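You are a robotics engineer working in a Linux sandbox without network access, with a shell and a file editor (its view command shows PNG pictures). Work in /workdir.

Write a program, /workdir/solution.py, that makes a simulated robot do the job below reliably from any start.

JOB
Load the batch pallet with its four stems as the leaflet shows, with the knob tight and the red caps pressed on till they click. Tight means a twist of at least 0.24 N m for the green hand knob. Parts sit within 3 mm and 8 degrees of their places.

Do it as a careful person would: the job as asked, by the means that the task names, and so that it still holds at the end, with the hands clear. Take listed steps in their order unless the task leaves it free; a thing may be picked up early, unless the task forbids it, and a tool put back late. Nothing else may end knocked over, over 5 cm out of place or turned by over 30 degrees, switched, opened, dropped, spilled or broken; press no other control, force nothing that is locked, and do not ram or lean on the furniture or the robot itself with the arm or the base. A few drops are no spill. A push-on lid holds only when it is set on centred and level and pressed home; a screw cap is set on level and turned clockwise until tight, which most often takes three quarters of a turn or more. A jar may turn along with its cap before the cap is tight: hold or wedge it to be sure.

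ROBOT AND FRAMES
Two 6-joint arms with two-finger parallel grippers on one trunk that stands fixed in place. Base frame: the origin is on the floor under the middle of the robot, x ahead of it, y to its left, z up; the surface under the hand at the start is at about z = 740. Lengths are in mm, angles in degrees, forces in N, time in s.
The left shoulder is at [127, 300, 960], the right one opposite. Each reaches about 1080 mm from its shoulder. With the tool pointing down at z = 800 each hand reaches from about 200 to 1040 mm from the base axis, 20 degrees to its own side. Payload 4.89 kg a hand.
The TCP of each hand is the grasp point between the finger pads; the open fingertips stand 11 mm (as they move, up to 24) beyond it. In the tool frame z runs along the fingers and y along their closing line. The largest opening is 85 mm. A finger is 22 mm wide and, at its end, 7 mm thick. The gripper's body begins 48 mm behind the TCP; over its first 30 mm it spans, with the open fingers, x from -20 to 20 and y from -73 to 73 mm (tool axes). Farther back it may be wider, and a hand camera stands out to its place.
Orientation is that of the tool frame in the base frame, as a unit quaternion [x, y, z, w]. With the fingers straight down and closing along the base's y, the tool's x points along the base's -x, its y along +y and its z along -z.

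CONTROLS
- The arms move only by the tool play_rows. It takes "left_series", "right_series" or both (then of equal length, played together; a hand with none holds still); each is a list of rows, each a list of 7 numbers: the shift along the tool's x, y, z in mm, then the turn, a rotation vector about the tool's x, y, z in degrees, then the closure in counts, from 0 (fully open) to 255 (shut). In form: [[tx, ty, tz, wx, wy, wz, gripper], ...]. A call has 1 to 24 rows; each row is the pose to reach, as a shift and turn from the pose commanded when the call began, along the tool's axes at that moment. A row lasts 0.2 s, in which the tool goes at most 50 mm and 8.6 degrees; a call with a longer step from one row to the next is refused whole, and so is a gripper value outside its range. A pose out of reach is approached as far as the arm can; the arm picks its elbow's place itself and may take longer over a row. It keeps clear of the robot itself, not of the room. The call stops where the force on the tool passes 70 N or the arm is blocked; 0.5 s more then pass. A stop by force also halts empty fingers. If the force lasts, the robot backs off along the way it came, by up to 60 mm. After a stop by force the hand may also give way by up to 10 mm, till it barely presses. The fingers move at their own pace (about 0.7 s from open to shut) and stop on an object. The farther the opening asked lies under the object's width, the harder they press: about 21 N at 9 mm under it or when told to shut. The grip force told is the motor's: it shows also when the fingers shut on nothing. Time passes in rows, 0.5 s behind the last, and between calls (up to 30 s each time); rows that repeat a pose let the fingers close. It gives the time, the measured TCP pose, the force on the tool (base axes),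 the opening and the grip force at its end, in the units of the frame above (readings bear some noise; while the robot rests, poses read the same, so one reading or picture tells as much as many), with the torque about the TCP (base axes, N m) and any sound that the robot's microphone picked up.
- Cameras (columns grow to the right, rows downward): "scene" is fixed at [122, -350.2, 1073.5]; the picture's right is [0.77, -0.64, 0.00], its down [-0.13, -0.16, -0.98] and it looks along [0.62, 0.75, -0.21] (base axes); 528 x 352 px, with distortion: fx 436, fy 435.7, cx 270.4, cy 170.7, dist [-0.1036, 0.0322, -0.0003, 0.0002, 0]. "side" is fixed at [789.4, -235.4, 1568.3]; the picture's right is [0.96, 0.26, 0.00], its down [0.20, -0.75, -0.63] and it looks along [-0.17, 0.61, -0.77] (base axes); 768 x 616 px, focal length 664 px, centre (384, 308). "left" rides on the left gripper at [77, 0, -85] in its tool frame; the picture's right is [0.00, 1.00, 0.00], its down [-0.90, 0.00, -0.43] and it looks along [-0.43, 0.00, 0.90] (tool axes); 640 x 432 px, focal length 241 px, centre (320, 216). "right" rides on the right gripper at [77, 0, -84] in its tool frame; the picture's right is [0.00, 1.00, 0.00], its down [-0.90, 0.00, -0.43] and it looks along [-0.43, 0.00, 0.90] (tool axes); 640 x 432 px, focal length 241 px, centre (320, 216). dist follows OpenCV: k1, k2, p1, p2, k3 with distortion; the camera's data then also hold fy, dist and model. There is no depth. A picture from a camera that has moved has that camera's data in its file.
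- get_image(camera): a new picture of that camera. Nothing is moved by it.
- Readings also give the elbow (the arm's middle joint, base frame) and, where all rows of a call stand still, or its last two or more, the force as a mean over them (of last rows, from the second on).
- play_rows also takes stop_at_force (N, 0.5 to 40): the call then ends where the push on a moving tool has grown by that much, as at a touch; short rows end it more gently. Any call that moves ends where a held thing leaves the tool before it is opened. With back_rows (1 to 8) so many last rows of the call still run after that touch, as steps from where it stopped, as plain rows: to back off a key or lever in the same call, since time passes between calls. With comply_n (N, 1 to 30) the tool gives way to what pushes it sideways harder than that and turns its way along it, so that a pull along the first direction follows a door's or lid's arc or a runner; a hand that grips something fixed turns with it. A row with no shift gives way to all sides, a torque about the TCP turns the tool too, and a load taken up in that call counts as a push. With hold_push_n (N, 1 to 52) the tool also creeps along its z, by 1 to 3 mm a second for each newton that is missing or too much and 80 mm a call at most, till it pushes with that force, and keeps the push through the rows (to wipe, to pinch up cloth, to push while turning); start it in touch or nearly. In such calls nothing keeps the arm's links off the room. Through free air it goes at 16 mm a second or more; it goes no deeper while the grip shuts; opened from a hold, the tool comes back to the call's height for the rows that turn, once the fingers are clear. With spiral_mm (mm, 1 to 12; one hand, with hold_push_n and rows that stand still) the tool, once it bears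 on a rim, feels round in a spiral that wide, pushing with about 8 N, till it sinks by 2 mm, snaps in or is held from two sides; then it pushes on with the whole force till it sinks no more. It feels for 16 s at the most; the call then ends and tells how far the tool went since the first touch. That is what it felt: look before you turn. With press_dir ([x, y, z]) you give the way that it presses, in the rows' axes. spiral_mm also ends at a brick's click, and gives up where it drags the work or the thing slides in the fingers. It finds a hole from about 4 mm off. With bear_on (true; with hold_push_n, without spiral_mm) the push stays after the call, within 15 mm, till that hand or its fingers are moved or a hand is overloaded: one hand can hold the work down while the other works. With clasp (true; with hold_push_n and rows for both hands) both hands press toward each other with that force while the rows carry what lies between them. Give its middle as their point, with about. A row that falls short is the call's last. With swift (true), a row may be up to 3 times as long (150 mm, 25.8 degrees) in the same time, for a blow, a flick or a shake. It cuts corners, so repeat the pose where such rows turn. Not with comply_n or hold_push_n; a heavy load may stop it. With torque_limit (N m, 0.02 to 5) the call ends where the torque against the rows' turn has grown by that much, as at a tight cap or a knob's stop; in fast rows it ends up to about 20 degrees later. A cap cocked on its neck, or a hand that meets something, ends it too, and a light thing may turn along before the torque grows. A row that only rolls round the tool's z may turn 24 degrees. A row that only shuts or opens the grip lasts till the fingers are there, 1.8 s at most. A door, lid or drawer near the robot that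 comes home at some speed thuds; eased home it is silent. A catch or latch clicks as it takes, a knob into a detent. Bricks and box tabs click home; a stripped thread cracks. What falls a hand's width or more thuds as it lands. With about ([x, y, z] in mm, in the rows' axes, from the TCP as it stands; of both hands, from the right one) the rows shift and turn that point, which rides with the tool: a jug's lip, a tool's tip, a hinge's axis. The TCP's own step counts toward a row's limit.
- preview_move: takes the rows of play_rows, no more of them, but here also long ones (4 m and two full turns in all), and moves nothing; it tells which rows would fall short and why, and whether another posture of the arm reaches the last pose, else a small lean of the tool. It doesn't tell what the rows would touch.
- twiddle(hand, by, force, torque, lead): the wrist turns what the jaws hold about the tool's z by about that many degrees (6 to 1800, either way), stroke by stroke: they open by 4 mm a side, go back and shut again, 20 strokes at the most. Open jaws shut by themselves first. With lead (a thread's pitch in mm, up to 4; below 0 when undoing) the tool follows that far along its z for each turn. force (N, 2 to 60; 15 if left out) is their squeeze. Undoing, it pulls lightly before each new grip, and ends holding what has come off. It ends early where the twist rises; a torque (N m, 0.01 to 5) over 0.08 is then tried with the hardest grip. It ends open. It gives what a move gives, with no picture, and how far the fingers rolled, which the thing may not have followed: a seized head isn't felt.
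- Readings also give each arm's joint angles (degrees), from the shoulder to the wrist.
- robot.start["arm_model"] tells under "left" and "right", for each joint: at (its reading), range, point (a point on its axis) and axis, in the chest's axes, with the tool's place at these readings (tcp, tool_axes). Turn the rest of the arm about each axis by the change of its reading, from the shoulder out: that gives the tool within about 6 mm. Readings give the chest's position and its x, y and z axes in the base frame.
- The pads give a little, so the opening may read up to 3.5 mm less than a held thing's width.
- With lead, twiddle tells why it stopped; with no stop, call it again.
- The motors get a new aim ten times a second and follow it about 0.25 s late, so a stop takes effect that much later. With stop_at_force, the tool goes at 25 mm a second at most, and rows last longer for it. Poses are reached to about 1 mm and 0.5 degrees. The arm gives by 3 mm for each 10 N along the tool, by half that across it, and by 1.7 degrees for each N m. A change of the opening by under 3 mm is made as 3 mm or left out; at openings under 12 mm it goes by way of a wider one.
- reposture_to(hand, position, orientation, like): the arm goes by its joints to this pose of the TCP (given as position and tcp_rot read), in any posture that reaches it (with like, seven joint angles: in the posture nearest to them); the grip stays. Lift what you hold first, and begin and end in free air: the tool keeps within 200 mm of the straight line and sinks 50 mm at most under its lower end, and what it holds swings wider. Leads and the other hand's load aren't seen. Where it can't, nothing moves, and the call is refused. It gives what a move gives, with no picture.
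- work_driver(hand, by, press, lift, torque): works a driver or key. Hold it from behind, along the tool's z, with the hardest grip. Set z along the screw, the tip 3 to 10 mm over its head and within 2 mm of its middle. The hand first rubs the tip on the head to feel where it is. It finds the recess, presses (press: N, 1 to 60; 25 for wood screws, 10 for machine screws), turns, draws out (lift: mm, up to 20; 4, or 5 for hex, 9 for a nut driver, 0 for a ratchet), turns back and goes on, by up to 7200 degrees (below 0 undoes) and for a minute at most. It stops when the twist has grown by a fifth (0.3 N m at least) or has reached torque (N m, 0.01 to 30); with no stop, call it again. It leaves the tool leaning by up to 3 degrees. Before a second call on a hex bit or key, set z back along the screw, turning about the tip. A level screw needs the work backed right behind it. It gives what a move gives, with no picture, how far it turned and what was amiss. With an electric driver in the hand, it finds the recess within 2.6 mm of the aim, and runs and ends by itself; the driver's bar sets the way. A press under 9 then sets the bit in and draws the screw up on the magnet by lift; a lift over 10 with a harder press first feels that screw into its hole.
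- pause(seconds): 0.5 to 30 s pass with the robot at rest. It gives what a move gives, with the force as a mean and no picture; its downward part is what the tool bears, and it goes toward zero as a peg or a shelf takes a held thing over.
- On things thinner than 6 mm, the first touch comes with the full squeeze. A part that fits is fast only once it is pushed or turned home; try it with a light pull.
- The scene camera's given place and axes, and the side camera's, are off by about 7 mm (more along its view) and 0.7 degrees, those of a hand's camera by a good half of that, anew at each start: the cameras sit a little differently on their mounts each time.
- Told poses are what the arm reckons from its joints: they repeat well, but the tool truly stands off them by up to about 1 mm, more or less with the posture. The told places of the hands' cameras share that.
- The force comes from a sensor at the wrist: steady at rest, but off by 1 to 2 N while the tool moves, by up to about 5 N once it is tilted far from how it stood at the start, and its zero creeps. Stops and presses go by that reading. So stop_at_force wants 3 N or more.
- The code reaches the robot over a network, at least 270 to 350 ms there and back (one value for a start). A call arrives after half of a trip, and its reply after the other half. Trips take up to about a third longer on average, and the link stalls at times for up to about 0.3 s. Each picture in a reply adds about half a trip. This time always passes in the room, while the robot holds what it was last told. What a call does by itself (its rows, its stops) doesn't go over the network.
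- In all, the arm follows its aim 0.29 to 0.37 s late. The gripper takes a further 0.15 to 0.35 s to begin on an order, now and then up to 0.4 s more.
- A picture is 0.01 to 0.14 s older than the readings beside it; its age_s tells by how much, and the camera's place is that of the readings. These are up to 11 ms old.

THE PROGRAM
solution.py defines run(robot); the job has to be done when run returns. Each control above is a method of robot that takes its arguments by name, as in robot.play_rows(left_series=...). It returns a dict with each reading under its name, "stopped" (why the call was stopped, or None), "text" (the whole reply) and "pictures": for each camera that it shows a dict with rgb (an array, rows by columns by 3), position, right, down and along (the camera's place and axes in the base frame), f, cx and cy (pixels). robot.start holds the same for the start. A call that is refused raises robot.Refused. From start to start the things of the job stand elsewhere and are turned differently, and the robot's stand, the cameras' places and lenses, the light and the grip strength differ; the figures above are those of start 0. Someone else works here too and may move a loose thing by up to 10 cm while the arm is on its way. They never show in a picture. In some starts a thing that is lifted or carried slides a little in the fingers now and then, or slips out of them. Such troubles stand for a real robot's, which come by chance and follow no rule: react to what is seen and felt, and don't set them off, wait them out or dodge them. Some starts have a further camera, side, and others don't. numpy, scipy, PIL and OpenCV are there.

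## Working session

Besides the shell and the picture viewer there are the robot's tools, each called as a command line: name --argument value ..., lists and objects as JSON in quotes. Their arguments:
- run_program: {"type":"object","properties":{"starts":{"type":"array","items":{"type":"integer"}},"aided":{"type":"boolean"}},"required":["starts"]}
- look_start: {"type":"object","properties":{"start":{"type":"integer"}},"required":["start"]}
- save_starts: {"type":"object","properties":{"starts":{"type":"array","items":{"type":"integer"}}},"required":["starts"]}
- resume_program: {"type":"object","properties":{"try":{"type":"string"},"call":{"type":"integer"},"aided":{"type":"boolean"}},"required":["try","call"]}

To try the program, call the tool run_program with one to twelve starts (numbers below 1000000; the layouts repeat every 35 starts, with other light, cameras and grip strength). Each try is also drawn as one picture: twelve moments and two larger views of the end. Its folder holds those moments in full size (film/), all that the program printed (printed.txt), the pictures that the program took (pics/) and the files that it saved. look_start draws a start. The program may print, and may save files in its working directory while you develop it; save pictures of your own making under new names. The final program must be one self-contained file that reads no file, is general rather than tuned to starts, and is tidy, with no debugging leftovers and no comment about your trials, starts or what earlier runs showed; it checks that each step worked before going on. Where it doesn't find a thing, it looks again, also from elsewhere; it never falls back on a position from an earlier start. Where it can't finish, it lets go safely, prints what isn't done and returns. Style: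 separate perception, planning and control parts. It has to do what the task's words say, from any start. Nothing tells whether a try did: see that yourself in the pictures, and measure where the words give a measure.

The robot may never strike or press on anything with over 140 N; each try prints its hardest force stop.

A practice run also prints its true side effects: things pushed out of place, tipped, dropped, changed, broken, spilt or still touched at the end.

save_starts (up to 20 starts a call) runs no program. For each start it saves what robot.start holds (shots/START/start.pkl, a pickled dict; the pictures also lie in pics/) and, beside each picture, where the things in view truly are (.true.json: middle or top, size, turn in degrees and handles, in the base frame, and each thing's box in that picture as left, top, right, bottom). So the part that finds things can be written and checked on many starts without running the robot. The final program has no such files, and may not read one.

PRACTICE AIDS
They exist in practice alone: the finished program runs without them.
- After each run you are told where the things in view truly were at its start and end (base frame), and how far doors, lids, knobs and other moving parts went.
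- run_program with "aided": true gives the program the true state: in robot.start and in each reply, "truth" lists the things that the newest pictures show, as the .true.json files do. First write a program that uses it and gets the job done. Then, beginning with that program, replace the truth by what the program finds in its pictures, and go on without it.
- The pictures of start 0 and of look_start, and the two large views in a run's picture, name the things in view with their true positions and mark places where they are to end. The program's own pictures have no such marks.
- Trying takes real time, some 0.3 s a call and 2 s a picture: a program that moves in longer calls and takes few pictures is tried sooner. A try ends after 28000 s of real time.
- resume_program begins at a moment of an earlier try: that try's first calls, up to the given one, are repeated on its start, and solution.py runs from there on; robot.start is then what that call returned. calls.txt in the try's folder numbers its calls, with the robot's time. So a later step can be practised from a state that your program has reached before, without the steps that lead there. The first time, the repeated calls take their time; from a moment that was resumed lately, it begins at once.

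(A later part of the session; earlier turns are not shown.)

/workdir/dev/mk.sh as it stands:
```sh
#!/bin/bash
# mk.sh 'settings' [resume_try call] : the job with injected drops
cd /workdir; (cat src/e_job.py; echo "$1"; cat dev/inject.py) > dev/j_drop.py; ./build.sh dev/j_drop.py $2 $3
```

```bash
cd /workdir; cat src/e_job.py
```

```text
# =================================================================================================
# The job
# =================================================================================================

PARKED = tool_pose((430, -400, 1100))  # where the right hand waits, out of the way
SHELF_VIEWS = [tool_pose((560, 400, 1060), 60, (15, 25)), tool_pose((450, 370, 1060), 45, (15, 15)),
               tool_pose((350, 330, 1060), 45, (15, 15)), tool_pose((420, 300, 1090), 30, (15, 25)),
               tool_pose((540, 330, 1090), 40, (15, 30))]
SURVEY_ROWS, SURVEY_COLUMNS = (430, 640, 850), (50, 290, 530, 770)
HOVER = 15.0  # how high over the mouth of its seat a part is lined up
KNOB_TORQUES = 6 * [0.34] + 3 * [0.29]  # N m, over the 0.24 asked for; less where the fingers slip
KNOB_PITCH = 1.25
CAP_PUSHES = (23.0, 30.0)
DRAG_PUSH = 5.0
MOST_STEPS = 24  # for one seat


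class Stuck(Exception):
    """The job can't go on."""


class Job:
    """Works through the seats in their order, and looks again whenever a step goes wrong."""

    def __init__(self, robot):
        self.robot, self.hand, self.scene = robot, Hand(robot, "left"), Scene()
        self.planner = Planner(self.hand.linkage, self.scene)
        self.load = self.grasp = None  # the part in the hand, and how it is held
        self.clues = []  # the places where parts were last seen before they went missing

    # ---- Moving and looking

    def go(self, goal, land=True):
        """Takes the hand over all that is in the way to the goal, or only to high above it."""
        self.carry_along()
        route = self.planner.route(self.hand.aim, goal, self.hand.gap, self.load)
        if route is None:
            raise Trouble("there is no clear way")
        self.hand.follow(route if land else route[:-1])

    def carry_along(self):
        if self.load:
            self.load.pose = self.hand.aim @ self.grasp.held

    def look(self):
        view = self.hand.look()
        self.carry_along()
        self.clues += drop_vanished(self.scene, view, self.load)
        return view

    def views_of(self, point, distance, yaws, slant=0.0):
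        """Views of the point with the hand turned so, as far as they can be had."""
        views = []
        for yaw in yaws:
            pose = self.planner.viewpoint(np.asarray(point), distance, yaw, slant)
            if pose is not None and self.planner.route(self.hand.aim, pose, self.hand.gap) is not None:
                self.go(pose)
                if not self.load and self.hand.closure:
                    self.hand.open_to(85)
                views.append(self.look())
        return views

    # ---- Finding things

    def prepare(self):
        """Finds the shelf, the pallet and the parts, and calibrates the camera on the pallet."""
        scene, hand = self.scene, self.hand
        Hand(self.robot, "right").move(PARKED)
        views = []
        for pose in SHELF_VIEWS:
            if scene.shelf is None:
                hand.move(pose)
                views.append(hand.look())
                scene.shelf = find_shelf(views[-3:]) if len(views) >= 3 else None
        for yaw in (0, 90, -90):
            views = self.survey(yaw)
            scene.pallet = find_pallet(views, scene.table)
            if scene.pallet:
                close = self.views_of(scene.pallet.middle - 18 * UP, NEAR, (-90, 0, 90))
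                if calibrate(scene.pallet, close, views):
                    return self.search(views + close)
                scene.pallet = None
        raise Stuck("the pallet was not found")

    def survey(self, yaw):
        """Views of the whole station, row by row from the front, so that the back is known in time."""
        views = []
        for row, x in enumerate(SURVEY_ROWS):
            for y in SURVEY_COLUMNS[::(-1) ** row]:
                views += self.views_of((x, y, self.scene.table), FAR, [yaw])
            if row and views:
                self.hand.camera.wood = wood_tint(views, self.scene.table)
                self.scene.floor = Floor(views, self.scene.table, self.scene.things)
        return views

    def study(self, kind, point):
        """Views the point closely from all round, and adds a part that is there, however it lies."""
        scene = self.scene
        views = self.views_of(point, CLOSE, (-135, -45, 45, 135), slant=20)
        if views:
            part, match = identify_closely(kind, point, views, scene)
            if is_there(part, match, views, scene.things) and not scene.crowds(part):
                scene.loose.append(part)

    def examine(self, views, fallen):
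        """Finds missing parts in the views; those in doubt, or that may have fallen, are studied."""
        scene, known = self.scene, list(self.scene.loose)
        doubts = find_parts(scene, views)
        for part in [part for part in scene.loose if part not in known]:
            if fallen or tilt_of(part.pose) > 10:
                scene.loose.remove(part)
                self.study(part.kind, part.middle)
        for kind, point in doubts:
            if scene.missing()[kind]:
                self.study(kind, point)

    def search(self, overview=()):
        """Looks for the missing parts: near where they were last seen, then all over."""
        scene = self.scene
        while self.clues and scene.missing():
            x, y, _ = self.clues.pop()
            self.examine(self.views_of((x, y, scene.table), FAR, (-60, 0, 60)), fallen=True)
        for yaw in (0, 90, -90):
            if scene.missing():
                views = overview if overview and not yaw else self.survey(yaw)
                scene.floor = Floor(views, scene.table, scene.things)
                self.examine(views, fallen=not overview)
                scene.floor = Floor(views, scene.table, scene.things)
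        self.clues = []
        dbg('loose', [(t.kind.name, t.middle.round().tolist(), round(tilt_of(t.pose))) for t in scene.loose][-2:])
        if scene.missing():
            raise Stuck("not found: " + ", ".join(kind.name for kind in scene.missing()))
        for seat, part in product(scene.seats, list(scene.loose)):
            if (part.kind is seat.kind and not seat.part and (not seat.base or seat.base.part)
                    and part is not self.load and offset_from_seat(scene, seat, part.pose)[0] < 2.5):
                self.enter(seat, part)

    def inspect(self):
        """Views the pallet from three sides, and gives up the seats whose parts don't sit right."""
        scene = self.scene
        views = self.views_of(scene.pallet.middle, NEAR + 40, (-80, 0, 80))
        if not views or not track_assembly(scene, views):
            if not (refind_assembly(scene, views) or refind_assembly(scene, self.survey(0))):
                raise Stuck("the pallet was lost from sight")
            views = self.views_of(scene.pallet.middle, NEAR + 40, (-80, 0, 80))
            track_assembly(scene, views)
        for seat in scene.seats:
            if seat.part and ((seat.base and not seat.base.part)
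                              or sits_right(scene, seat, views) is False):
                self.clues.append(seat.part.middle)
                seat.part, seat.done = None, False

    def forget(self, part):
        if part in self.scene.loose:
            self.scene.loose.remove(part)
            self.clues.append(part.middle)

    def enter(self, seat, part):
        self.scene.loose.remove(part)
        seat.part = part
        part.pose = placed(*part.pose[:2, 3], self.scene.pose_of(seat)[2, 3], part.yaw)

    # ---- Taking and putting

    def pick(self, seat):
        """Takes a part for the seat."""
        scene, hand = self.scene, self.hand
        part, grasp = self.planner.choice(seat)
        for _ in range(3):
            if grasp is None:
                return self.drag(part)
            dbg('pick', part.kind.name, part.middle, yaw_and_lean(part.pose @ inverse(grasp.held)), grasp.opening, grasp.direct)
            hand.open_to(grasp.opening)
            self.go(backed(part.pose @ inverse(grasp.held)))
            planned = part.pose
            if not track_part(scene, part, [self.look()]) or part not in scene.loose:
                self.forget(part)
            if scene.missing():
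                raise Trouble("a part is no longer where it was")
            change = as_step(inverse(planned) @ part.pose)
            if np.linalg.norm(change[:3]) < 3 and np.linalg.norm(change[3:]) < 8:
                return self.take(part, grasp)
            grasp = self.planner.grasp(part, seat)
        raise Trouble(f"the {part.kind.name} doesn't stay put")

    def drag(self, part):
        """Draws a part that the jaws can't get round into the open, with the fingertips on top."""
        hand, plan = self.hand, self.planner.drag(part)
        dbg('drag', part.kind.name, part.middle, plan and (plan[0][:3, 3], yaw_and_lean(plan[0]), plan[1]))
        if plan is None:
            self.forget(part)
            raise Trouble(f"there is no room to take the {part.kind.name}")
        tool, way = plan
        hand.open_to(0)
        self.go(raised(tool, HOVER))
        self.forget(part)
        if not hand.feel(raised(tool, -6)):
            hand.rub(way, DRAG_PUSH)
        dbg('dragged', hand.pose[:3, 3], hand.reply['stopped'], hand.reply['left_ft_force'])
        hand.move(raised(hand.aim, 2 * HOVER))
        self.go(raised(hand.aim, 60))

    def take(self, part, grasp):
        """From the stand-off, feels its way to the grasp and closes on the part."""
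        hand, goal = self.hand, part.pose @ inverse(grasp.held)
        hand.move(backed(goal, STAND_OFF - 4))
        hand.feel(goal, stride=4)
        if (inverse(hand.pose) @ goal)[2, 3] > 2:
            fingers = hand_shape(round(hand.gap)).skin
            self.scene.floor.mark(apply(hand.pose, fingers[fingers[:, 2] > fingertip(hand.gap) - 5]),
                                  self.scene.table)
            self.forget(part)
            raise Trouble(f"the fingers met something on the way to the {part.kind.name}")
        hand.open_to(0)
        hand.clicked = False
        dbg('grip', hand.gap, hand.reply['left_gripper_force'], hand.reply['left_ft_force'])
        if abs(hand.gap - grasp.width) > 3.5:
            self.forget(part)
            raise Trouble(f"the fingers got no proper hold of the {part.kind.name}")
        view = hand.look()
        x, _, z = (inverse(view.tool) @ goal)[:3, 3]
        held = shift(x, 0, z) @ grasp.held
        seen = pose_in_hand(self.scene, part, held, view, lifted=False)
        self.load, self.grasp = part, replace(grasp, held=held if seen is None else seen)

    def check_load(self, view):
        """Finds how the load lies in the fingers now, and tells whether that could be seen."""
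        if self.hand.gap < self.grasp.width - 4:
            raise Trouble(f"the {self.load.kind.name} is no longer in the fingers")
        held = pose_in_hand(self.scene, self.load, self.grasp.held, view, lifted=True)
        if held is not None:
            self.grasp = replace(self.grasp, held=held)
            self.carry_along()
        return held is not None

    def let_go(self):
        self.hand.open_to(self.grasp.width + RELEASE)
        self.load = None
        self.hand.move(backed(self.hand.aim))

    def set_down(self):
        """Puts the load on a roomy place on the table, to be taken anew."""
        hand, part, planner = self.hand, self.load, self.planner
        place = planner.onto_table(part, self.grasp, drops=(0, 2, 4))
        if place is None:
            hanging = replace(self.grasp, rest=FINGERS_DOWN @ self.grasp.held)
            place = planner.onto_table(part, hanging, drops=(0, 4, 12))
        if place is None:
            raise Trouble(f"there is no room to set the {part.kind.name} down")
        dbg('set down', place[:3, 3], tilt_of(place))
        self.go(raised(place @ inverse(self.grasp.held), HOVER), land=False)
        self.check_load(self.look())
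        goal = place @ inverse(self.grasp.held)
        hand.move(raised(goal, hand.aim[2, 3] - goal[2, 3]))
        if hand.feel(raised(goal, 6), stride=4):
            hand.feel(raised(goal, -12))
        dbg('down at', hand.pose[2, 3] - goal[2, 3])
        self.carry_along()
        self.let_go()
        self.go(raised(hand.aim, 30))
        self.forget(part)
        self.study(part.kind, part.middle)

    def line_up(self, seat):
        """Looks at the seat and at the load."""
        view = self.look()
        if not track_assembly(self.scene, [view]):
            raise Trouble("the pallet is no longer where it was")
        if seat.base:
            sits_right(self.scene, seat.base, [view])
        if not self.check_load(view):
            raise Trouble(f"the {self.load.kind.name} doesn't lie in the fingers as it should")

    def insert(self, seat):
        """Brings the load over its seat and feels it in."""
        scene, hand, part = self.scene, self.hand, self.load
        place = self.planner.onto_seat(part, self.grasp, seat)
        if place is None:
            return self.set_down()
        spin = inverse(scene.pose_of(seat)) @ place

        def tool_for(local):
            return scene.pose_of(seat) @ local @ spin @ inverse(self.grasp.held)

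        def height():
            return (inverse(scene.pose_of(seat)) @ hand.pose @ self.grasp.held)[2, 3]

        dbg('insert', part.kind.name, yaw_and_lean(tool_for(np.eye(4))))
        self.go(tool_for(shift(z=seat.way_in + HOVER)), land=False)
        if height() > seat.way_in + HOVER + 8:
            self.line_up(seat)
            hand.move(tool_for(shift(z=height())))
        for attempt in range(2):
            if not hand.feel(tool_for(shift(z=seat.way_in + HOVER)), stride=4):
                raise Trouble(f"the {part.kind.name} met something over its seat")
            self.line_up(seat)
            if seat.kind is STEM:
                corners = self.planner.corners(part, self.grasp, seat, spin)
                self.enter_by_corner(tool_for, seat.way_in, corners[attempt % len(corners)])
            else:
                hand.move(tool_for(shift(z=seat.way_in + 2)))
                hand.feel(tool_for(shift(z=-5)))
                dbg('peck', height(), hand.reply['left_ft_force'], hand.reply.get('heard'))
                if height() > seat.way_in - 2.5:
                    hand.press(8, spiral_mm=3)
                elif height() > 1.8 and seat.kind not in (KNOB, CAP):
                    hand.press(10)
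            dbg('height', height())
            if -3 < height() < (seat.way_in - 2.5 if seat.kind in (KNOB, CAP) else 2.5):
                part.pose = hand.pose @ self.grasp.held
                return self.enter(seat, part)
            hand.move(raised(hand.aim, seat.way_in + 3 - height()))
        raise Trouble(f"the {part.kind.name} didn't go into its seat")

    def enter_by_corner(self, tool_for, rim, corner):
        """Dips a corner of the stem's foot in, slides it to the walls, and rights it as it sinks."""
        hand = self.hand
        above = tool_for(tipped(corner, -2, rim + 2))
        hand.move(above)
        hand.feel(tool_for(tipped(corner, -2, rim - 5)))
        level = rim + 2 + hand.pose[2, 3] - above[2, 3]
        hand.follow([tool_for(tipped(corner, aside, level + 0.2)) for aside in (-1, 0, 1)])
        dbg('corner', corner, level, hand.reply['left_ft_force'])
        if hand.play([tool_for(tipped(corner, *station)) for station in
                      np.linspace((1, level, 1), (0.4, rim - 5.5, 0), 9)[1:]], stop_at_force=7):
            hand.feel(tool_for(shift(z=-4)))

    # ---- Fastening

    def tighten(self, seat):
        """Screws the knob down till it has stood the torque in two grips running."""
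        hand, stood = self.hand, 0
        for torque in KNOB_TORQUES:
            stood = stood + 1 if hand.twiddle(720, force=20, torque=torque, lead=KNOB_PITCH) else 0
            dbg('twiddle', hand.reply['stopped'], hand.reply.get('fingers rolled'), (inverse(self.scene.pose_of(seat)) @ hand.pose @ self.grasp.held)[:3, 3], yaw_and_lean(hand.pose), hand.gap, hand.reply.get('heard'))
            if stood > 1 and hand.reply["fingers rolled"] < 30:
                return
            hand.open_to(self.grasp.width + RELEASE)
            x, y, _ = self.scene.pose_of(seat)[:3, 3]
            hand.move(tool_pose((x, y, hand.aim[2, 3]), 0))
            hand.open_to(0)
            if abs(hand.gap - self.grasp.width) > 3.5:
                raise Trouble("the knob is not between the fingers")
        raise Trouble("the knob didn't get tight")

    def click(self, seat):
        """Presses the cap on: by its sides and, if they slip, with the fingertips from above."""
        hand = self.hand
        for force in CAP_PUSHES:
            if not hand.clicked:
                hand.press(force)
        seat.done = hand.clicked
        self.let_go()
        if seat.done:
            return
        hand.open_to(0)
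        top = apply(self.scene.pose_of(seat), (0, 0, CAP.shape.skin[:, 2].max() + fingertip(0)))
        tool = tool_pose(top, yaw_and_lean(hand.aim)[0])
        self.go(raised(tool, HOVER))
        hand.feel(raised(tool, -2))
        hand.press(CAP_PUSHES[-1] + 8)
        seat.done = hand.clicked or abs(hand.pose[2, 3] - top[2]) < 1.5
        hand.move(raised(tool, HOVER))
        hand.open_to(self.grasp.width + RELEASE)
        hand.move(raised(tool, STAND_OFF - HOVER))
        if not seat.done:
            raise Trouble("the cap didn't click")

    # ---- The steps

    def serve(self, seat):
        """Takes the seat one step toward being done."""
        if self.load and (seat.part or self.load.kind is not seat.kind):
            return self.set_down()
        if not seat.part:
            if not self.load:
                self.pick(seat)
            if self.load and self.grasp.direct:
                self.insert(seat)
            elif self.load:
                self.set_down()
        elif seat.kind in (KNOB, CAP):
            grasp = self.planner.grasp(seat.part, seat)
            if grasp is None:
                raise Trouble(f"there is no room to take hold of the {seat.kind.name}")
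            self.hand.open_to(grasp.opening)
            self.go(backed(seat.part.pose @ inverse(grasp.held)))
            self.take(seat.part, grasp)
        else:
            seat.done = True
        if seat.part and self.load:
            self.load = None
            if seat.kind is CAP:
                self.click(seat)
            else:
                if seat.kind is KNOB:
                    self.tighten(seat)
                self.let_go()
            seat.done = True
            views = [self.look()]
            if not (track_assembly(self.scene, views) and sits_right(self.scene, seat, views)):
                self.inspect()

    def recover(self):
        """Gets clear after a trouble and takes stock; a load is then set down and taken anew."""
        hand = self.hand
        if self.load and hand.gap < self.grasp.width - 4:
            self.carry_along()
            self.forget(self.load)
            self.load = None
        elif self.load:
            self.grasp = replace(self.grasp, direct=False)
        else:
            if hand.closure == 255:
                hand.open_to(hand.gap + RELEASE)
            if hand.aim[2, 3] < self.scene.table + 140:
                hand.move(backed(hand.aim, 40))
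        self.inspect()

    def work(self):
        scene, steps, inspected, troubled = self.scene, Counter(), False, False
        self.prepare()
        while not inspected:
            seat = next((seat for seat in scene.seats if not seat.done), None)
            steps[seat] += 1
            if steps[seat] > MOST_STEPS:
                raise Stuck("a step keeps failing")
            try:
                if troubled:
                    troubled = False
                    self.recover()
                elif scene.missing() and not self.load:
                    self.search()
                elif seat:
                    self.serve(seat)
                else:
                    self.inspect()
                    inspected = all(seat.done for seat in scene.seats)
            except Trouble as trouble:
                print(f"Looking again: {trouble}.")
                dbg('TROUBLE', trouble)
                troubled = True

    def withdraw(self):
        """Lets go of any load on the table and lifts the hand clear."""
        if self.load:
            self.set_down()
        self.go(raised(self.hand.aim, max(self.scene.table + 240 - self.hand.aim[2, 3], 0)))


def run(robot):
    job = Job(robot)
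    try:
        job.work()
    except (Stuck, Trouble, robot.Refused) as reason:
        print(f"Stopped: {reason}.")
    try:
        job.withdraw()
    except (Trouble, robot.Refused) as reason:
        print(f"The hand stays where it is: {reason}.")
    left = Counter(seat.kind.name for seat in job.scene.seats if not seat.done)
    print("Not done: " + ", ".join(f"{count} x {name}" for name, count in left.items()) if left
          else "The pallet is loaded.")
```

```bash
cd /workdir; dev/mk.sh "SEED=0; WHEN=(0.1,0.6); DROP=dict(nest=.2,stem=.4,disc=.5,washer=.7,knob=.8,cap=.5,peg=1)"; cat dev/inject.py; cat dev/harness.py; cat dev/drops.sh dev/brief.sh
```

```text
# ---- dev: let go of loads on purpose, to practise the recovery
MOST_STEPS = 16
_go, _take, _study = Job.go, Job.take, Job.study
def take(self, part, grasp):
    _take(self, part, grasp)
    if not hasattr(self, 'rng'):
        self.rng = np.random.default_rng(int(abs(self.robot.start['pictures']['left']['f']) * 1000 + self.robot.start['pictures']['left']['rgb'].sum()) + SEED); self.dropped = set()
    self.doomed = part.kind.name in DROP and grasp.direct and part in self.scene.loose and self.drops_left(part) and self.rng.random() < DROP[part.kind.name]
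def drops_left(self, part):
    seat = next(s for s in self.scene.seats if not s.done)
    self.seat_now = seat
    return seat not in self.dropped
def go(self, goal, land=True):
    if not (self.load and self.doomed):
        return _go(self, goal, land)
    self.doomed = False; self.dropped.add(self.seat_now)
    self.carry_along()
    route = self.planner.route(self.hand.aim, goal, self.hand.gap, self.load)[:-1]
    n = int(np.clip(self.rng.uniform(*WHEN) * len(route), 1, len(route) - 1))
    hand = self.hand
    stations = []
    for last, pose in zip([hand.aim] + route, route[:n + 3]):
        step = as_step(inverse(last) @ pose)
        count = int(max(np.linalg.norm(step[:3]) / 44, np.linalg.norm(step[3:]) / 8.2)) + 1
        stations += [last @ from_step(step * k / count) for k in range(1, count + 1)]
    if len(stations) > 20:
        hand.follow(stations[:-20]); stations = stations[-20:]
    opened = float(round(255 * (1 - (hand.gap + 8) / 85)))
    rows = [[*as_step(inverse(hand.aim) @ p).tolist(), 255.0 if i < len(stations) - 3 else opened] for i, p in enumerate(stations)]
    hand.note(self.robot.play_rows(left_series=rows))
    hand.open_to(0)
    dbg('DROP', self.load.kind.name, n, len(route), hand.pose[:3, 3], 'from pallet', apart(hand.pose[:3, 3], self.scene.pallet.middle), hand.gap)
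    raise Trouble("the part slipped out of the fingers")
def dump(self, tag, **more):
    sc = self.scene
    _pk.dump(dict(call=len(REC.log) - 1, mount=self.hand.camera.mount, wood=self.hand.camera.wood, pallet=sc.pallet.pose, shelf=sc.shelf,
                  loose=[(t.kind.name, t.pose) for t in sc.loose], seats=[(s.part and s.part.pose, s.done) for s in sc.seats], **more),
             open(f'state_{len(REC.log) - 1:04d}_{tag}.pkl', 'wb'))
    import zlib
    open('floor.z', 'wb').write(zlib.compress(_pk.dumps(sc.floor.__dict__)))
def study(self, kind, point):
    n, t0 = list(self.scene.loose), __import__('time').process_time()
    first = len(REC.log)
    _study(self, kind, point)
    T = [t for e in REC.log[-8:] if not isinstance(e[2], tuple) for t in (e[2].get('truth') or {}).get('things', [])] if isinstance(REC.log[-1][2].get('truth'), dict) else [t for e in REC.log[-8:] if not isinstance(e[2], tuple) for t in (e[2].get('truth') or [])]
    got = self.scene.loose[-1] if self.scene.loose and self.scene.loose[-1] not in n else None
    at = got.middle if got else point
    t = min(T, key=lambda t: np.linalg.norm(np.array(t['centre']) - at), default=None)
    dump(self, 'study', kind=kind.name, point=point, first=first, got=got and got.pose, truth=t)
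    dbg('STUDY', kind.name, np.array(point), *(('got', got.middle, tilt_of(got.pose), bearing(got.pose[:3, 2])) if got else ('none',)), 'truth', t and (t['name'][-4:], *t['centre'], t.get('tilt'), t.get('yaw')), __import__('time').process_time() - t0)
Job.go, Job.take, Job.study, Job.drops_left = go, take, study, drops_left


# ---- development harness (not part of the final program) ----
import pickle as _pk, traceback as _tb, time as _time
class _Rec:
    def __init__(s, robot, replay=None):
        s._r = robot; s.log = []; s.Refused = robot.Refused; s.start = robot.start; s._replay = list(replay or [])
        if replay: s.start = s._replay.pop(0)[2]
        s.log.append(('start', {}, s.start))
    def __getattr__(s, name):
        def call(**kw):
            if s._replay:
                n, k, r = s._replay.pop(0)
                assert n == name, ('replay differs', len(s.log), n, name)
            else:
                try: r = getattr(s._r, name)(**kw)
                except s.Refused as e: r = ('refused', str(e))
            s.log.append((name, kw, r))
            if isinstance(r, tuple): raise s.Refused(r[1])
            return r
        return call
_out = open('log.txt', 'w') if not globals().get('OFFLINE') else None
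def _fmt(x):
    if isinstance(x, Match): return f'{x.share:.2f}/{x.count}'
    if isinstance(x, (np.ndarray, tuple)): return '[' + ' '.join(str(_fmt(y)) for y in x) + ']'
    if isinstance(x, (float, np.floating)): return f'{x:.1f}' if abs(x) > 2 else f'{x:.2f}'
    return x
def dbg(*a):
    print(f'[{len(REC.log)-1}]' if REC else '', *map(_fmt, a), file=_out, flush=True)
REC = None
_run = run
def run(robot):
    global REC
    replay = None
    if RESUME: replay = _pk.load(open(f'/workdir/runs/{RESUME[0]}/rec.pkl', 'rb'))[:RESUME[1] + 1]
    REC = _Rec(robot, replay)
    t0 = _time.process_time()
    try: _run(REC)
    except Exception: dbg(_tb.format_exc()); print(_tb.format_exc()[-600:])
    finally:
        dbg('cpu', _time.process_time() - t0)
        _pk.dump(REC.log, open('rec.pkl', 'wb'))
#!/bin/bash
for d in /workdir/runs/$1*; do echo "== $(basename $d) $(grep cpu $d/log.txt)"
grep -E "DROP|STUDY|TROUBLE|Traceback|Error|drag|vanished" $d/log.txt | grep -v "slipped out" | sed "s/from pallet/p/; s/\.[0-9]\b//g; s/\.00//g" | uniq -f1 | cut -c1-${2:-125} | head -${3:-60}
done
#!/bin/bash
# brief.sh run_prefix : the unusual lines of each log
for d in /workdir/runs/$1*; do echo "== $(basename $d) grip $(grep -m1 ' grip ' $d/log.txt | awk '{print $4}') $(grep cpu $d/log.txt)"
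grep -E "TROUBLE|set down|vanished|slid|press (8|10|30|38)|Traceback|Error" $d/log.txt | cut -c1-${2:-90} | sed 's/stopped in row 8 (left hand)://'
grep twiddle $d/log.txt | grep -v "twiddle None" | sed 's/the twist at the wrist rose to the torque asked for//' | awk '{printf "%s ", $3} END {print " <- last twiddles"}'
done
```

```bash
cd /workdir; cat src/a_base.py src/d_control.py
```

```text
"""Load the batch pallet as its leaflet shows.

The left hand does the work and finds everything with its own camera. Lengths are in mm, angles
in degrees and forces in N. A pose is a 4 x 4 matrix, in the robot's base frame unless said
otherwise. The file has five parts: geometry, perception, planning, control and the job itself.
"""
from collections import Counter
from dataclasses import dataclass, replace
from functools import cached_property, lru_cache
from itertools import combinations, product

import cv2
import numpy as np
from scipy.spatial.transform import Rotation

# =================================================================================================
# Geometry: poses, and the shapes of the parts and of the hand
# =================================================================================================

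UP = np.array([0.0, 0.0, 1.0])


def shift(x=0.0, y=0.0, z=0.0):
    pose = np.eye(4)
    pose[:3, 3] = x, y, z
    return pose


def turn(x=0.0, y=0.0, z=0.0):
    """The pose that turns by a rotation vector."""
    pose = np.eye(4)
    pose[:3, :3] = cv2.Rodrigues(np.radians([x, y, z]))[0]
    return pose


def inverse(pose):
    result = np.eye(4)
    result[:3, :3] = pose[:3, :3].T
    result[:3, 3] = -pose[:3, :3].T @ pose[:3, 3]
    return result


def apply(pose, points):
    return np.asarray(points, float) @ pose[:3, :3].T + pose[:3, 3]


def as_step(pose):
    """A pose as six numbers: its shift and its rotation vector."""
    return np.r_[pose[:3, 3], Rotation.from_matrix(pose[:3, :3]).as_rotvec(degrees=True)]


def from_step(step):
    return shift(*step[:3]) @ turn(*step[3:])


def placed(x, y, z, yaw=0.0):
    return shift(x, y, z) @ turn(z=yaw)


def turned_about(point, rotation):
    return shift(*point) @ rotation @ shift(*-np.asarray(point))


def bearing(vector):
    return np.degrees(np.arctan2(vector[1], vector[0]))


def heading(angle):
    return np.array([np.cos(np.radians(angle)), np.sin(np.radians(angle)), 0.0])


def wrapped(angle, period=360.0):
    return (angle + period / 2) % period - period / 2


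def tilt_of(pose):
    return np.degrees(np.arccos(np.clip(pose[2, 2], -1, 1)))


def apart(a, b):
    """The level distance between two points."""
    return float(np.hypot(a[0] - b[0], a[1] - b[1]))


def spaced(a, b, spacing):
    """Values or points from a to b, both included, at most so far apart."""
    return np.linspace(a, b, int(np.ceil(np.linalg.norm(np.subtract(b, a)) / spacing)) + 1)


def segment(a, b, spacing, trim=0.0):
    """Points along a straight edge, and their tangents."""
    a, b = np.asarray(a, float), np.asarray(b, float)
    length = np.linalg.norm(b - a)
    count = max(1, round((length - 2 * trim) / spacing))
    along = trim + (np.arange(count) + 0.5) / count * (length - 2 * trim)
    tangent = (b - a) / length
    return a + along[:, None] * tangent, np.tile(tangent, (count, 1))


def ring(radius, z, spacing):
    """Points round a level circle, and their tangents."""
    count = 4 * max(3, round(np.pi / 2 * radius / spacing))
    angle = np.arange(count) * 2 * np.pi / count
    cos, sin, zero = np.cos(angle), np.sin(angle), np.zeros(count)
    return np.c_[radius * cos, radius * sin, zero + z], np.c_[-sin, cos, zero]


class Block:
    """A box on its own z axis. A hollow one is cut out of the solids and shows only its mouth."""

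    def __init__(self, length, width, bottom, top, pose=np.eye(4), hollow=False):
        self.half = np.array([length, width]) / 2
        self.bottom, self.top, self.pose, self.hollow = bottom, top, pose, hollow

    def depth(self, points):
        x, y, z = np.moveaxis(points, -1, 0)
        return np.minimum(np.minimum(self.half[0] - abs(x), self.half[1] - abs(y)),
                          np.minimum(z - self.bottom, np.inf if self.hollow else self.top - z))

    def skin(self, spacing):
        corners = self.half * [(1, 1), (-1, 1), (-1, -1), (1, -1)]
        for z in spaced(self.bottom, self.top, spacing):
            for a, b in zip(corners, np.roll(corners, 1, axis=0)):
                yield spaced((*a, z), (*b, z), spacing)

    def edges(self, eye, spacing):
        corners = self.half * [(1, 1), (-1, 1), (-1, -1), (1, -1)]
        for a, b in zip(corners, np.roll(corners, 1, axis=0)):
            yield segment((*a, self.top), (*b, self.top), spacing, 1.0)
            if not self.hollow:
                yield segment((*a, self.bottom), (*b, self.bottom), spacing, 1.0)
                yield segment((*a, self.bottom), (*a, self.top), spacing, 1.0)


class Lathe:
    """A turned body, given by (radius, z) pairs from the bottom up; rims are its sharp rings."""

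    def __init__(self, profile, rims=None, pose=np.eye(4), hollow=False):
        self.profile = np.array(profile, float)
        self.rims = range(len(profile)) if rims is None else rims
        self.pose, self.hollow = pose, hollow

    def depth(self, points):
        x, y, z = np.moveaxis(points, -1, 0)
        radii, heights = self.profile.T
        return np.minimum(np.interp(z, heights, radii) - np.hypot(x, y),
                          np.minimum(z - heights[0], np.inf if self.hollow else heights[-1] - z))

    def skin(self, spacing):
        radii, heights = self.profile.T
        for z in spaced(heights[0], heights[-1], spacing):
            yield ring(np.interp(z, heights, radii), z, spacing)[0]
        for radius in np.arange(radii[-1] - 2 * spacing, 0, -2 * spacing):
            yield ring(radius, heights[-1], 2 * spacing)[0]

    def edges(self, eye, spacing):
        if self.hollow:
            yield ring(*self.profile[-1], spacing)
            return
        for index, (radius, z) in enumerate(self.profile):
            if index in self.rims or (index == len(self.profile) - 1 and eye[2] < z):
                yield ring(radius, z, spacing)
        reach, side = max(np.hypot(*eye[:2]), 1e-6), bearing(eye)
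        for (r0, z0), (r1, z1) in zip(self.profile, self.profile[1:]):
            grazing = (r0 + (r1 - r0) * (eye[2] - z0) / (z1 - z0)) / reach
            if abs(grazing) < 0.95 and z1 - z0 > 2.5:
                for sign in (1, -1):
                    out = heading(side + sign * np.degrees(np.arccos(grazing)))
                    yield segment(r0 * out + z0 * UP, r1 * out + z1 * UP, spacing, 0.3)


class Shape:
    """A body made of pieces. A part's frame has its origin under its middle and z upward."""

    RAY = np.r_[np.arange(0.5, 6, 0.75), np.arange(6, 30, 2.0), np.arange(30, 450, 4.0)]

    def __init__(self, *pieces):
        self.pieces = pieces
        self.solids = [apply(piece.pose, np.vstack(list(piece.skin(4.0))))
                       for piece in pieces if not piece.hollow]
        self.skin = np.vstack(self.solids)
        self.middle = (self.skin.min(axis=0) + self.skin.max(axis=0)) / 2
        self.radius = np.linalg.norm(self.skin - self.middle, axis=1).max() + 2

    def depth(self, points):
        """How deep the points lie in the body; below zero outside."""
        solid = np.full(points.shape[:-1], -np.inf)
        for piece in self.pieces:
            depth = piece.depth(apply(inverse(piece.pose), points))
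            solid = np.minimum(solid, -depth) if piece.hollow else np.maximum(solid, depth)
        return solid

    def hides(self, points, eye, slack=0.12):
        """Tells which of the points the body hides from the eye."""
        length = np.linalg.norm(eye - points, axis=1)
        toward = (eye - points) / length[:, None]
        closest = np.einsum("ij,ij->i", self.middle - points, toward)
        miss = np.sum((self.middle - points) ** 2, axis=1) - closest ** 2
        near = (miss[:, None] + (self.RAY - closest[:, None]) ** 2 < self.radius ** 2)
        ray, step = np.nonzero(near & (self.RAY < length[:, None]))
        hidden = np.zeros(len(points), bool)
        hidden[ray[self.depth(points[ray] + self.RAY[step, None] * toward[ray]) > slack]] = True
        return hidden

    def edges(self, eye, spacing):
        """The edge points that can be seen from the eye, and their tangents."""
        points, tangents = [], []
        for piece in self.pieces:
            for spots, ways in piece.edges(apply(inverse(piece.pose), eye), spacing):
                points.append(apply(piece.pose, spots))
                tangents.append(ways @ piece.pose[:3, :3].T)
        points, tangents = np.vstack(points), np.vstack(tangents)
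        seen = ~self.hides(points, eye)
        return points[seen], tangents[seen]


def fingertip(gap):
    """How far the fingertips stand beyond the TCP at this opening."""
    return np.sqrt(57.5 ** 2 - (gap / 2 - 5.5) ** 2) - 33.0


def link(a, b, width, thickness):
    """A bar of the finger linkage between two (y, z) joints."""
    length = np.hypot(b[0] - a[0], b[1] - a[1])
    pose = shift(0, *a) @ turn(x=-np.degrees(np.arctan2(b[0] - a[0], b[1] - a[1])))
    return Block(width, thickness, -thickness / 2, length + thickness / 2, pose)


@lru_cache(maxsize=None)
def hand_shape(gap):
    """The fingers, their linkage and the palm in the tool frame, at an opening in whole mm."""
    half, tip = gap / 2, fingertip(gap)
    elbow = np.array([55.2, -63.5]) + gap / 85 * np.array([6.9, -23.8])
    pieces = [Block(40, 84, -102, -66), Block(34, 56, -66, -50)]
    for side in (1, -1):
        mirror = np.array([side, 1])
        knuckle = mirror * (half + 25.7, tip - 51)
        pieces += [Block(22, 7.5, tip - 38, tip, shift(y=side * (half + 3.75))),
                   Block(16, 5, tip - 38, tip - 11, shift(y=side * (half + 10))),
                   link(mirror * (half + 8, tip - 30), knuckle, 27, 11),
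                   link(mirror * (13.2, -77.5), mirror * (half + 7.7, tip - 44.5), 39, 12),
                   link(knuckle, mirror * elbow, 30, 12),
                   link(mirror * elbow, mirror * (30.6, -83.5), 30, 12)]
    return Shape(*pieces)


FINGERS_DOWN = turn(y=180)
PAD_HALF_WIDTH = 11.0
CAMERA_MOUNT = shift(77, 0, -85) @ turn(y=-25.5) @ turn(z=90)
HAND_BODY = Shape(Lathe([(40, -245), (40, -100)]), Block(20, 34, -122, -82, shift(x=-44)),
                  Block(34, 34, -32, 6, CAMERA_MOUNT), Block(40, 16, -125, -100, shift(x=55)))


@dataclass(frozen=True, eq=False)
class Grip:
    """A stretch of a part's axis that the pads can hold; floor is the lowest they may reach."""
    width: float
    low: float
    high: float
    sides: tuple = tuple(range(0, 360, 15))  # turns of the closing line from the part's y axis
    floor: float = 1.0


@dataclass(frozen=True, eq=False)
class Kind:
    """A kind of part. Its first grip is the one by which it goes onto the pallet."""
    name: str
    colour: str
    shape: Shape
    grips: tuple = ()
    tumbles: tuple = ()  # the turns from upright into the other ways in which it can rest
    oblong: bool = False
    proof: float = 0.95  # the evidence, from edges and colour, that tells it from look-alikes


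PALLET_TOP, PALLET_RADIUS, POST_TOP = 22.0, 85.0, 79.0
POCKETS = [turn(z=90 * k) @ shift(55, 0, PALLET_TOP) for k in range(4)]
PEG_HOLE = turn(z=-45) @ shift(68, 0, PALLET_TOP)
ON_SIDE, ON_END, ON_HEAD = turn(x=90), turn(y=90), turn(y=180)

PALLET = Kind("pallet", "grey", Shape(
    Lathe([(PALLET_RADIUS, 0), (PALLET_RADIUS, PALLET_TOP)], rims=[1]),
    *[Block(40.5, 24.5, -8, 0, pocket, hollow=True) for pocket in POCKETS],
    Lathe([(4.0, -14), (4.0, 0)], pose=PEG_HOLE, hollow=True),
    Lathe([(3.85, PALLET_TOP), (3.85, POST_TOP - 0.8)], rims=[1])))
NEST = Kind("nest", "blue", Shape(
    Block(39.7, 23.7, 0.3, 21.7), Block(30.7, 14.7, 12, 21.7, hollow=True)),
    (Grip(24, 10.5, 21.7, (0, 180), floor=10), Grip(40, 8, 21.7, (90, 270))),
    (ON_SIDE, ON_END, ON_HEAD), oblong=True)
STEM = Kind("stem", "grey", Shape(
    Block(29.4, 13.3, 0.2, 12.8),
    Lathe([(3.05, 12.8), (4, 25), (5.85, 35), (7.3, 45), (7.55, 53), (6.4, 60), (4.5, 68)], rims=[]),
    Lathe([(6.0, 68), (5.6, 78.8), (4.8, 80)], rims=[0, 2])),
    (Grip(12, 66.5, 79), Grip(29.5, 2, 12.8, (90, 270)), Grip(13.3, 2, 12.8, (0, 180)),
     Grip(15, 43, 56)),
    (turn(x=89), turn(y=97.7)), oblong=True, proof=0.8)
DISC = Kind("disc", "black", Shape(
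    Lathe([(43.8, 0.5), (43.8, 5.8)]), Lathe([(15, 5.8), (15, 19.8)], rims=[1]),
    Lathe([(4.3, -1), (4.3, 19.8)], hollow=True)),
    (Grip(30, 8, 19.8, floor=7.5),))
WASHER = Kind("washer", "yellow", Shape(
    Lathe([(11.85, 0.4), (11.85, 7.7)]), Lathe([(4.5, -1), (4.5, 7.7)], hollow=True),
    Lathe([(4.5, -4), (4.5, -0.4)], pose=ON_HEAD, hollow=True)),
    (Grip(24, 1.5, 7.7),), (ON_END,))
KNOB = Kind("knob", "green", Shape(
    Lathe([(10, 0), (10, 6.4)], rims=[0]), Lathe([(15.9, 6.4), (15.9, 18.5), (13.5, 22.2)]),
    Lathe([(4.3, -12), (4.3, 0)], pose=ON_HEAD, hollow=True)),
    (Grip(32, 8, 18.5),), (ON_END, ON_HEAD))
CAP = Kind("cap", "red", Shape(
    Lathe([(8.5, 0.6), (8.5, 15.5), (7.1, 17)], rims=[0, 1]),
    Lathe([(6.2, -12), (6.2, -0.6)], pose=ON_HEAD, hollow=True)),
    (Grip(17, 4, 15.5),), (ON_END, ON_HEAD), proof=1.08)
PEG = Kind("peg", "yellow", Shape(
    Lathe([(3.7, 0.8), (3.7, 15)], rims=[0]), Lathe([(8.9, 15), (8.9, 34.6), (8.2, 35.7)], rims=[0, 2])),
    (Grip(18, 21, 34.6),), (ON_END, ON_HEAD))


@dataclass(eq=False)
class Thing:
    """A part, or the pallet, and where it is."""
    kind: Kind
    pose: np.ndarray

    @property
    def shape(self):
        return self.kind.shape

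    @property
    def middle(self):
        return apply(self.pose, self.shape.middle)

    @property
    def yaw(self):
        return bearing(self.pose[:3, 0])


def resting(kind, rotation, point):
    """The pose of a part that is turned so and rests at the height of the point, centred over it."""
    x, y, _ = apply(rotation, kind.shape.middle)
    return shift(*np.subtract(point, (x, y, apply(rotation, kind.shape.skin)[:, 2].min()))) @ rotation


@dataclass(eq=False)
class Seat:
    """A part's place in the pallet's frame, and the part once it is there."""
    kind: Kind
    pose: np.ndarray
    way_in: float  # how far the part sinks from where it first meets its seat
    base: "Seat" = None  # the seat whose part it goes into or onto
    part: Thing = None
    done: bool = False  # whether the part is fastened, if need be, and was seen to sit right


def leaflet_seats():
    """The seats in the order of the leaflet's steps."""
    nests = [Seat(NEST, pocket @ shift(z=-8), 8) for pocket in POCKETS]
    stems = [Seat(STEM, nest.pose @ shift(z=11.7), 10.3, nest) for nest in nests]
    clamp = [Seat(DISC, shift(z=38.3), POST_TOP - 38.3), Seat(WASHER, shift(z=58.3), POST_TOP - 58.3),
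             Seat(KNOB, shift(z=66.3), POST_TOP - 66.3)]
    caps = [Seat(CAP, stem.pose @ shift(z=68), 12, stem) for stem in stems]
    return nests + stems + clamp + caps + [Seat(PEG, PEG_HOLE @ shift(z=-14.3), 14.3)]


# =================================================================================================
# Control: the hand's moves
# =================================================================================================

TOUCH = 4.0  # the push at which a feeling move ends
GIVE = 0.3  # mm by which the arm yields to each newton


class Trouble(Exception):
    """A step did not work out."""


class Hand:
    """One hand. It keeps track of the commanded pose, since rows are relative to that."""

    def __init__(self, robot, side):
        self.robot, self.side = robot, side
        self.linkage, self.camera = Linkage(robot.start, side), Camera()
        self.reply, self.bias, self.closure, self.looks = robot.start, np.zeros(3), 0.0, 0
        self.aim, self.clicked = self.pose, False

    @property
    def pose(self):
        """The tool's measured pose."""
        pose = shift(*(self.reply[self.side + "_position"] + self.bias))
        pose[:3, :3] = Rotation.from_quat(self.reply[self.side + "_tcp_rot"]).as_matrix()
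        return pose

    @property
    def gap(self):
        return self.reply[self.side + "_finger_gap"]

    def note(self, reply, aim=None):
        """Takes in a reply; where the tool isn't at the aim, its measured pose becomes the aim."""
        self.reply = reply
        self.clicked |= any(sound in str(reply.get("heard")) for sound in ("snap", "click"))
        miss = None if aim is None else as_step(inverse(aim) @ self.pose)
        if miss is None or np.linalg.norm(miss[:3]) > 1.6 or np.linalg.norm(miss[3:]) > 0.7:
            aim, self.looks = self.pose, 0
        self.aim = aim
        if "left the tool" in (reply["stopped"] or ""):
            raise Trouble("the part slipped out of the fingers")

    def play(self, poses, **options):
        """Plays rows through the poses and tells whether they ran to their end."""
        stations = []
        for last, pose in zip([self.aim] + poses, poses):
            step = as_step(inverse(last) @ pose)
            count = int(max(np.linalg.norm(step[:3]) / 44, np.linalg.norm(step[3:]) / 8.2)) + 1
            stations += [last @ from_step(step * k / count) for k in range(1, count + 1)]
        while stations:
            step = as_step(inverse(self.aim) @ stations[0])
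            if np.linalg.norm(step[:3]) > 49 or np.linalg.norm(step[3:]) > 8.5:
                return self.play(stations, **options)
            batch, stations = stations[:20], stations[20:]
            rows = [[*as_step(inverse(self.aim) @ pose).tolist(), self.closure] for pose in batch]
            reply = self.robot.play_rows(**{self.side + "_series": rows}, **options)
            self.note(reply, None if reply["stopped"] or "hold_push_n" in options else batch[-1])
            if reply["stopped"]:
                return False
        return True

    def follow(self, poses):
        """Moves through free air."""
        for way in (poses, poses[-1:]):
            if not self.play(way):
                raise Trouble(f"a move was stopped: {self.reply['stopped']}")
            if np.linalg.norm(self.pose[:3, 3] - poses[-1][:3, 3]) < 4:
                return
        raise Trouble("the arm fell short of a pose")

    def move(self, goal, stride=30.0):
        self.follow(self.linkage.path(self.aim, goal, stride))

    def feel(self, goal, stride=1.2, force=TOUCH):
        """Goes straight to the goal in short rows, or as far as the first touch."""
        step = as_step(inverse(self.aim) @ goal)
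        count = int(np.linalg.norm(step[:3]) / stride) + 1
        return self.play([self.aim @ from_step(step * k / count) for k in range(1, count + 1)],
                         stop_at_force=force)

    def press(self, force, **options):
        """Pushes straight down with this force, and eases off again."""
        down = (-self.aim[2, :3]).tolist()
        self.play([self.aim] * 8, hold_push_n=force, press_dir=down, **options)
        dbg('press', force, self.reply['stopped'], self.reply.get('heard'), self.pose[:3, 3], self.reply['left_ft_force'])
        reached = self.aim
        self.aim = raised(reached, -GIVE * max(self.reply[self.side + "_ft_force"][2], 0))
        self.play([reached])
        dbg('eased', self.pose[:3, 3], self.reply['left_ft_force'])

    def rub(self, way, force):
        """Shifts the tool sideways while it keeps up a push downward."""
        self.play([shift(*share * way) @ self.aim for share in np.linspace(0, 1, 16)],
                  hold_push_n=force, press_dir=(-self.aim[2, :3]).tolist())

    def open_to(self, gap):
        self.closure = float(np.clip(round(255 * (1 - gap / 85)), 0, 255))
        self.play([self.aim])

    def twiddle(self, angle, **options):
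        """Turns what the jaws hold and ends open; tells whether the twist rose to the torque."""
        self.note(self.robot.twiddle(hand=self.side, by=angle, **options))
        self.closure = float(np.clip(round(255 * (1 - self.gap / 85)), 0, 255))
        return "torque asked" in (self.reply["stopped"] or "")

    def look(self):
        """Takes a picture. Its pose is steadier than the readings, and so corrects them."""
        picture = self.robot.get_image(camera=self.side)["pictures"][self.side]
        view = View(picture, self.camera, self.gap)
        self.bias += 0.5 * (view.tool[:3, 3] - self.pose[:3, 3])
        miss = as_step(inverse(self.aim) @ view.tool)
        self.looks += 1
        self.aim = self.aim @ from_step(miss * max(1 / self.looks, 0.3))
        return view
```

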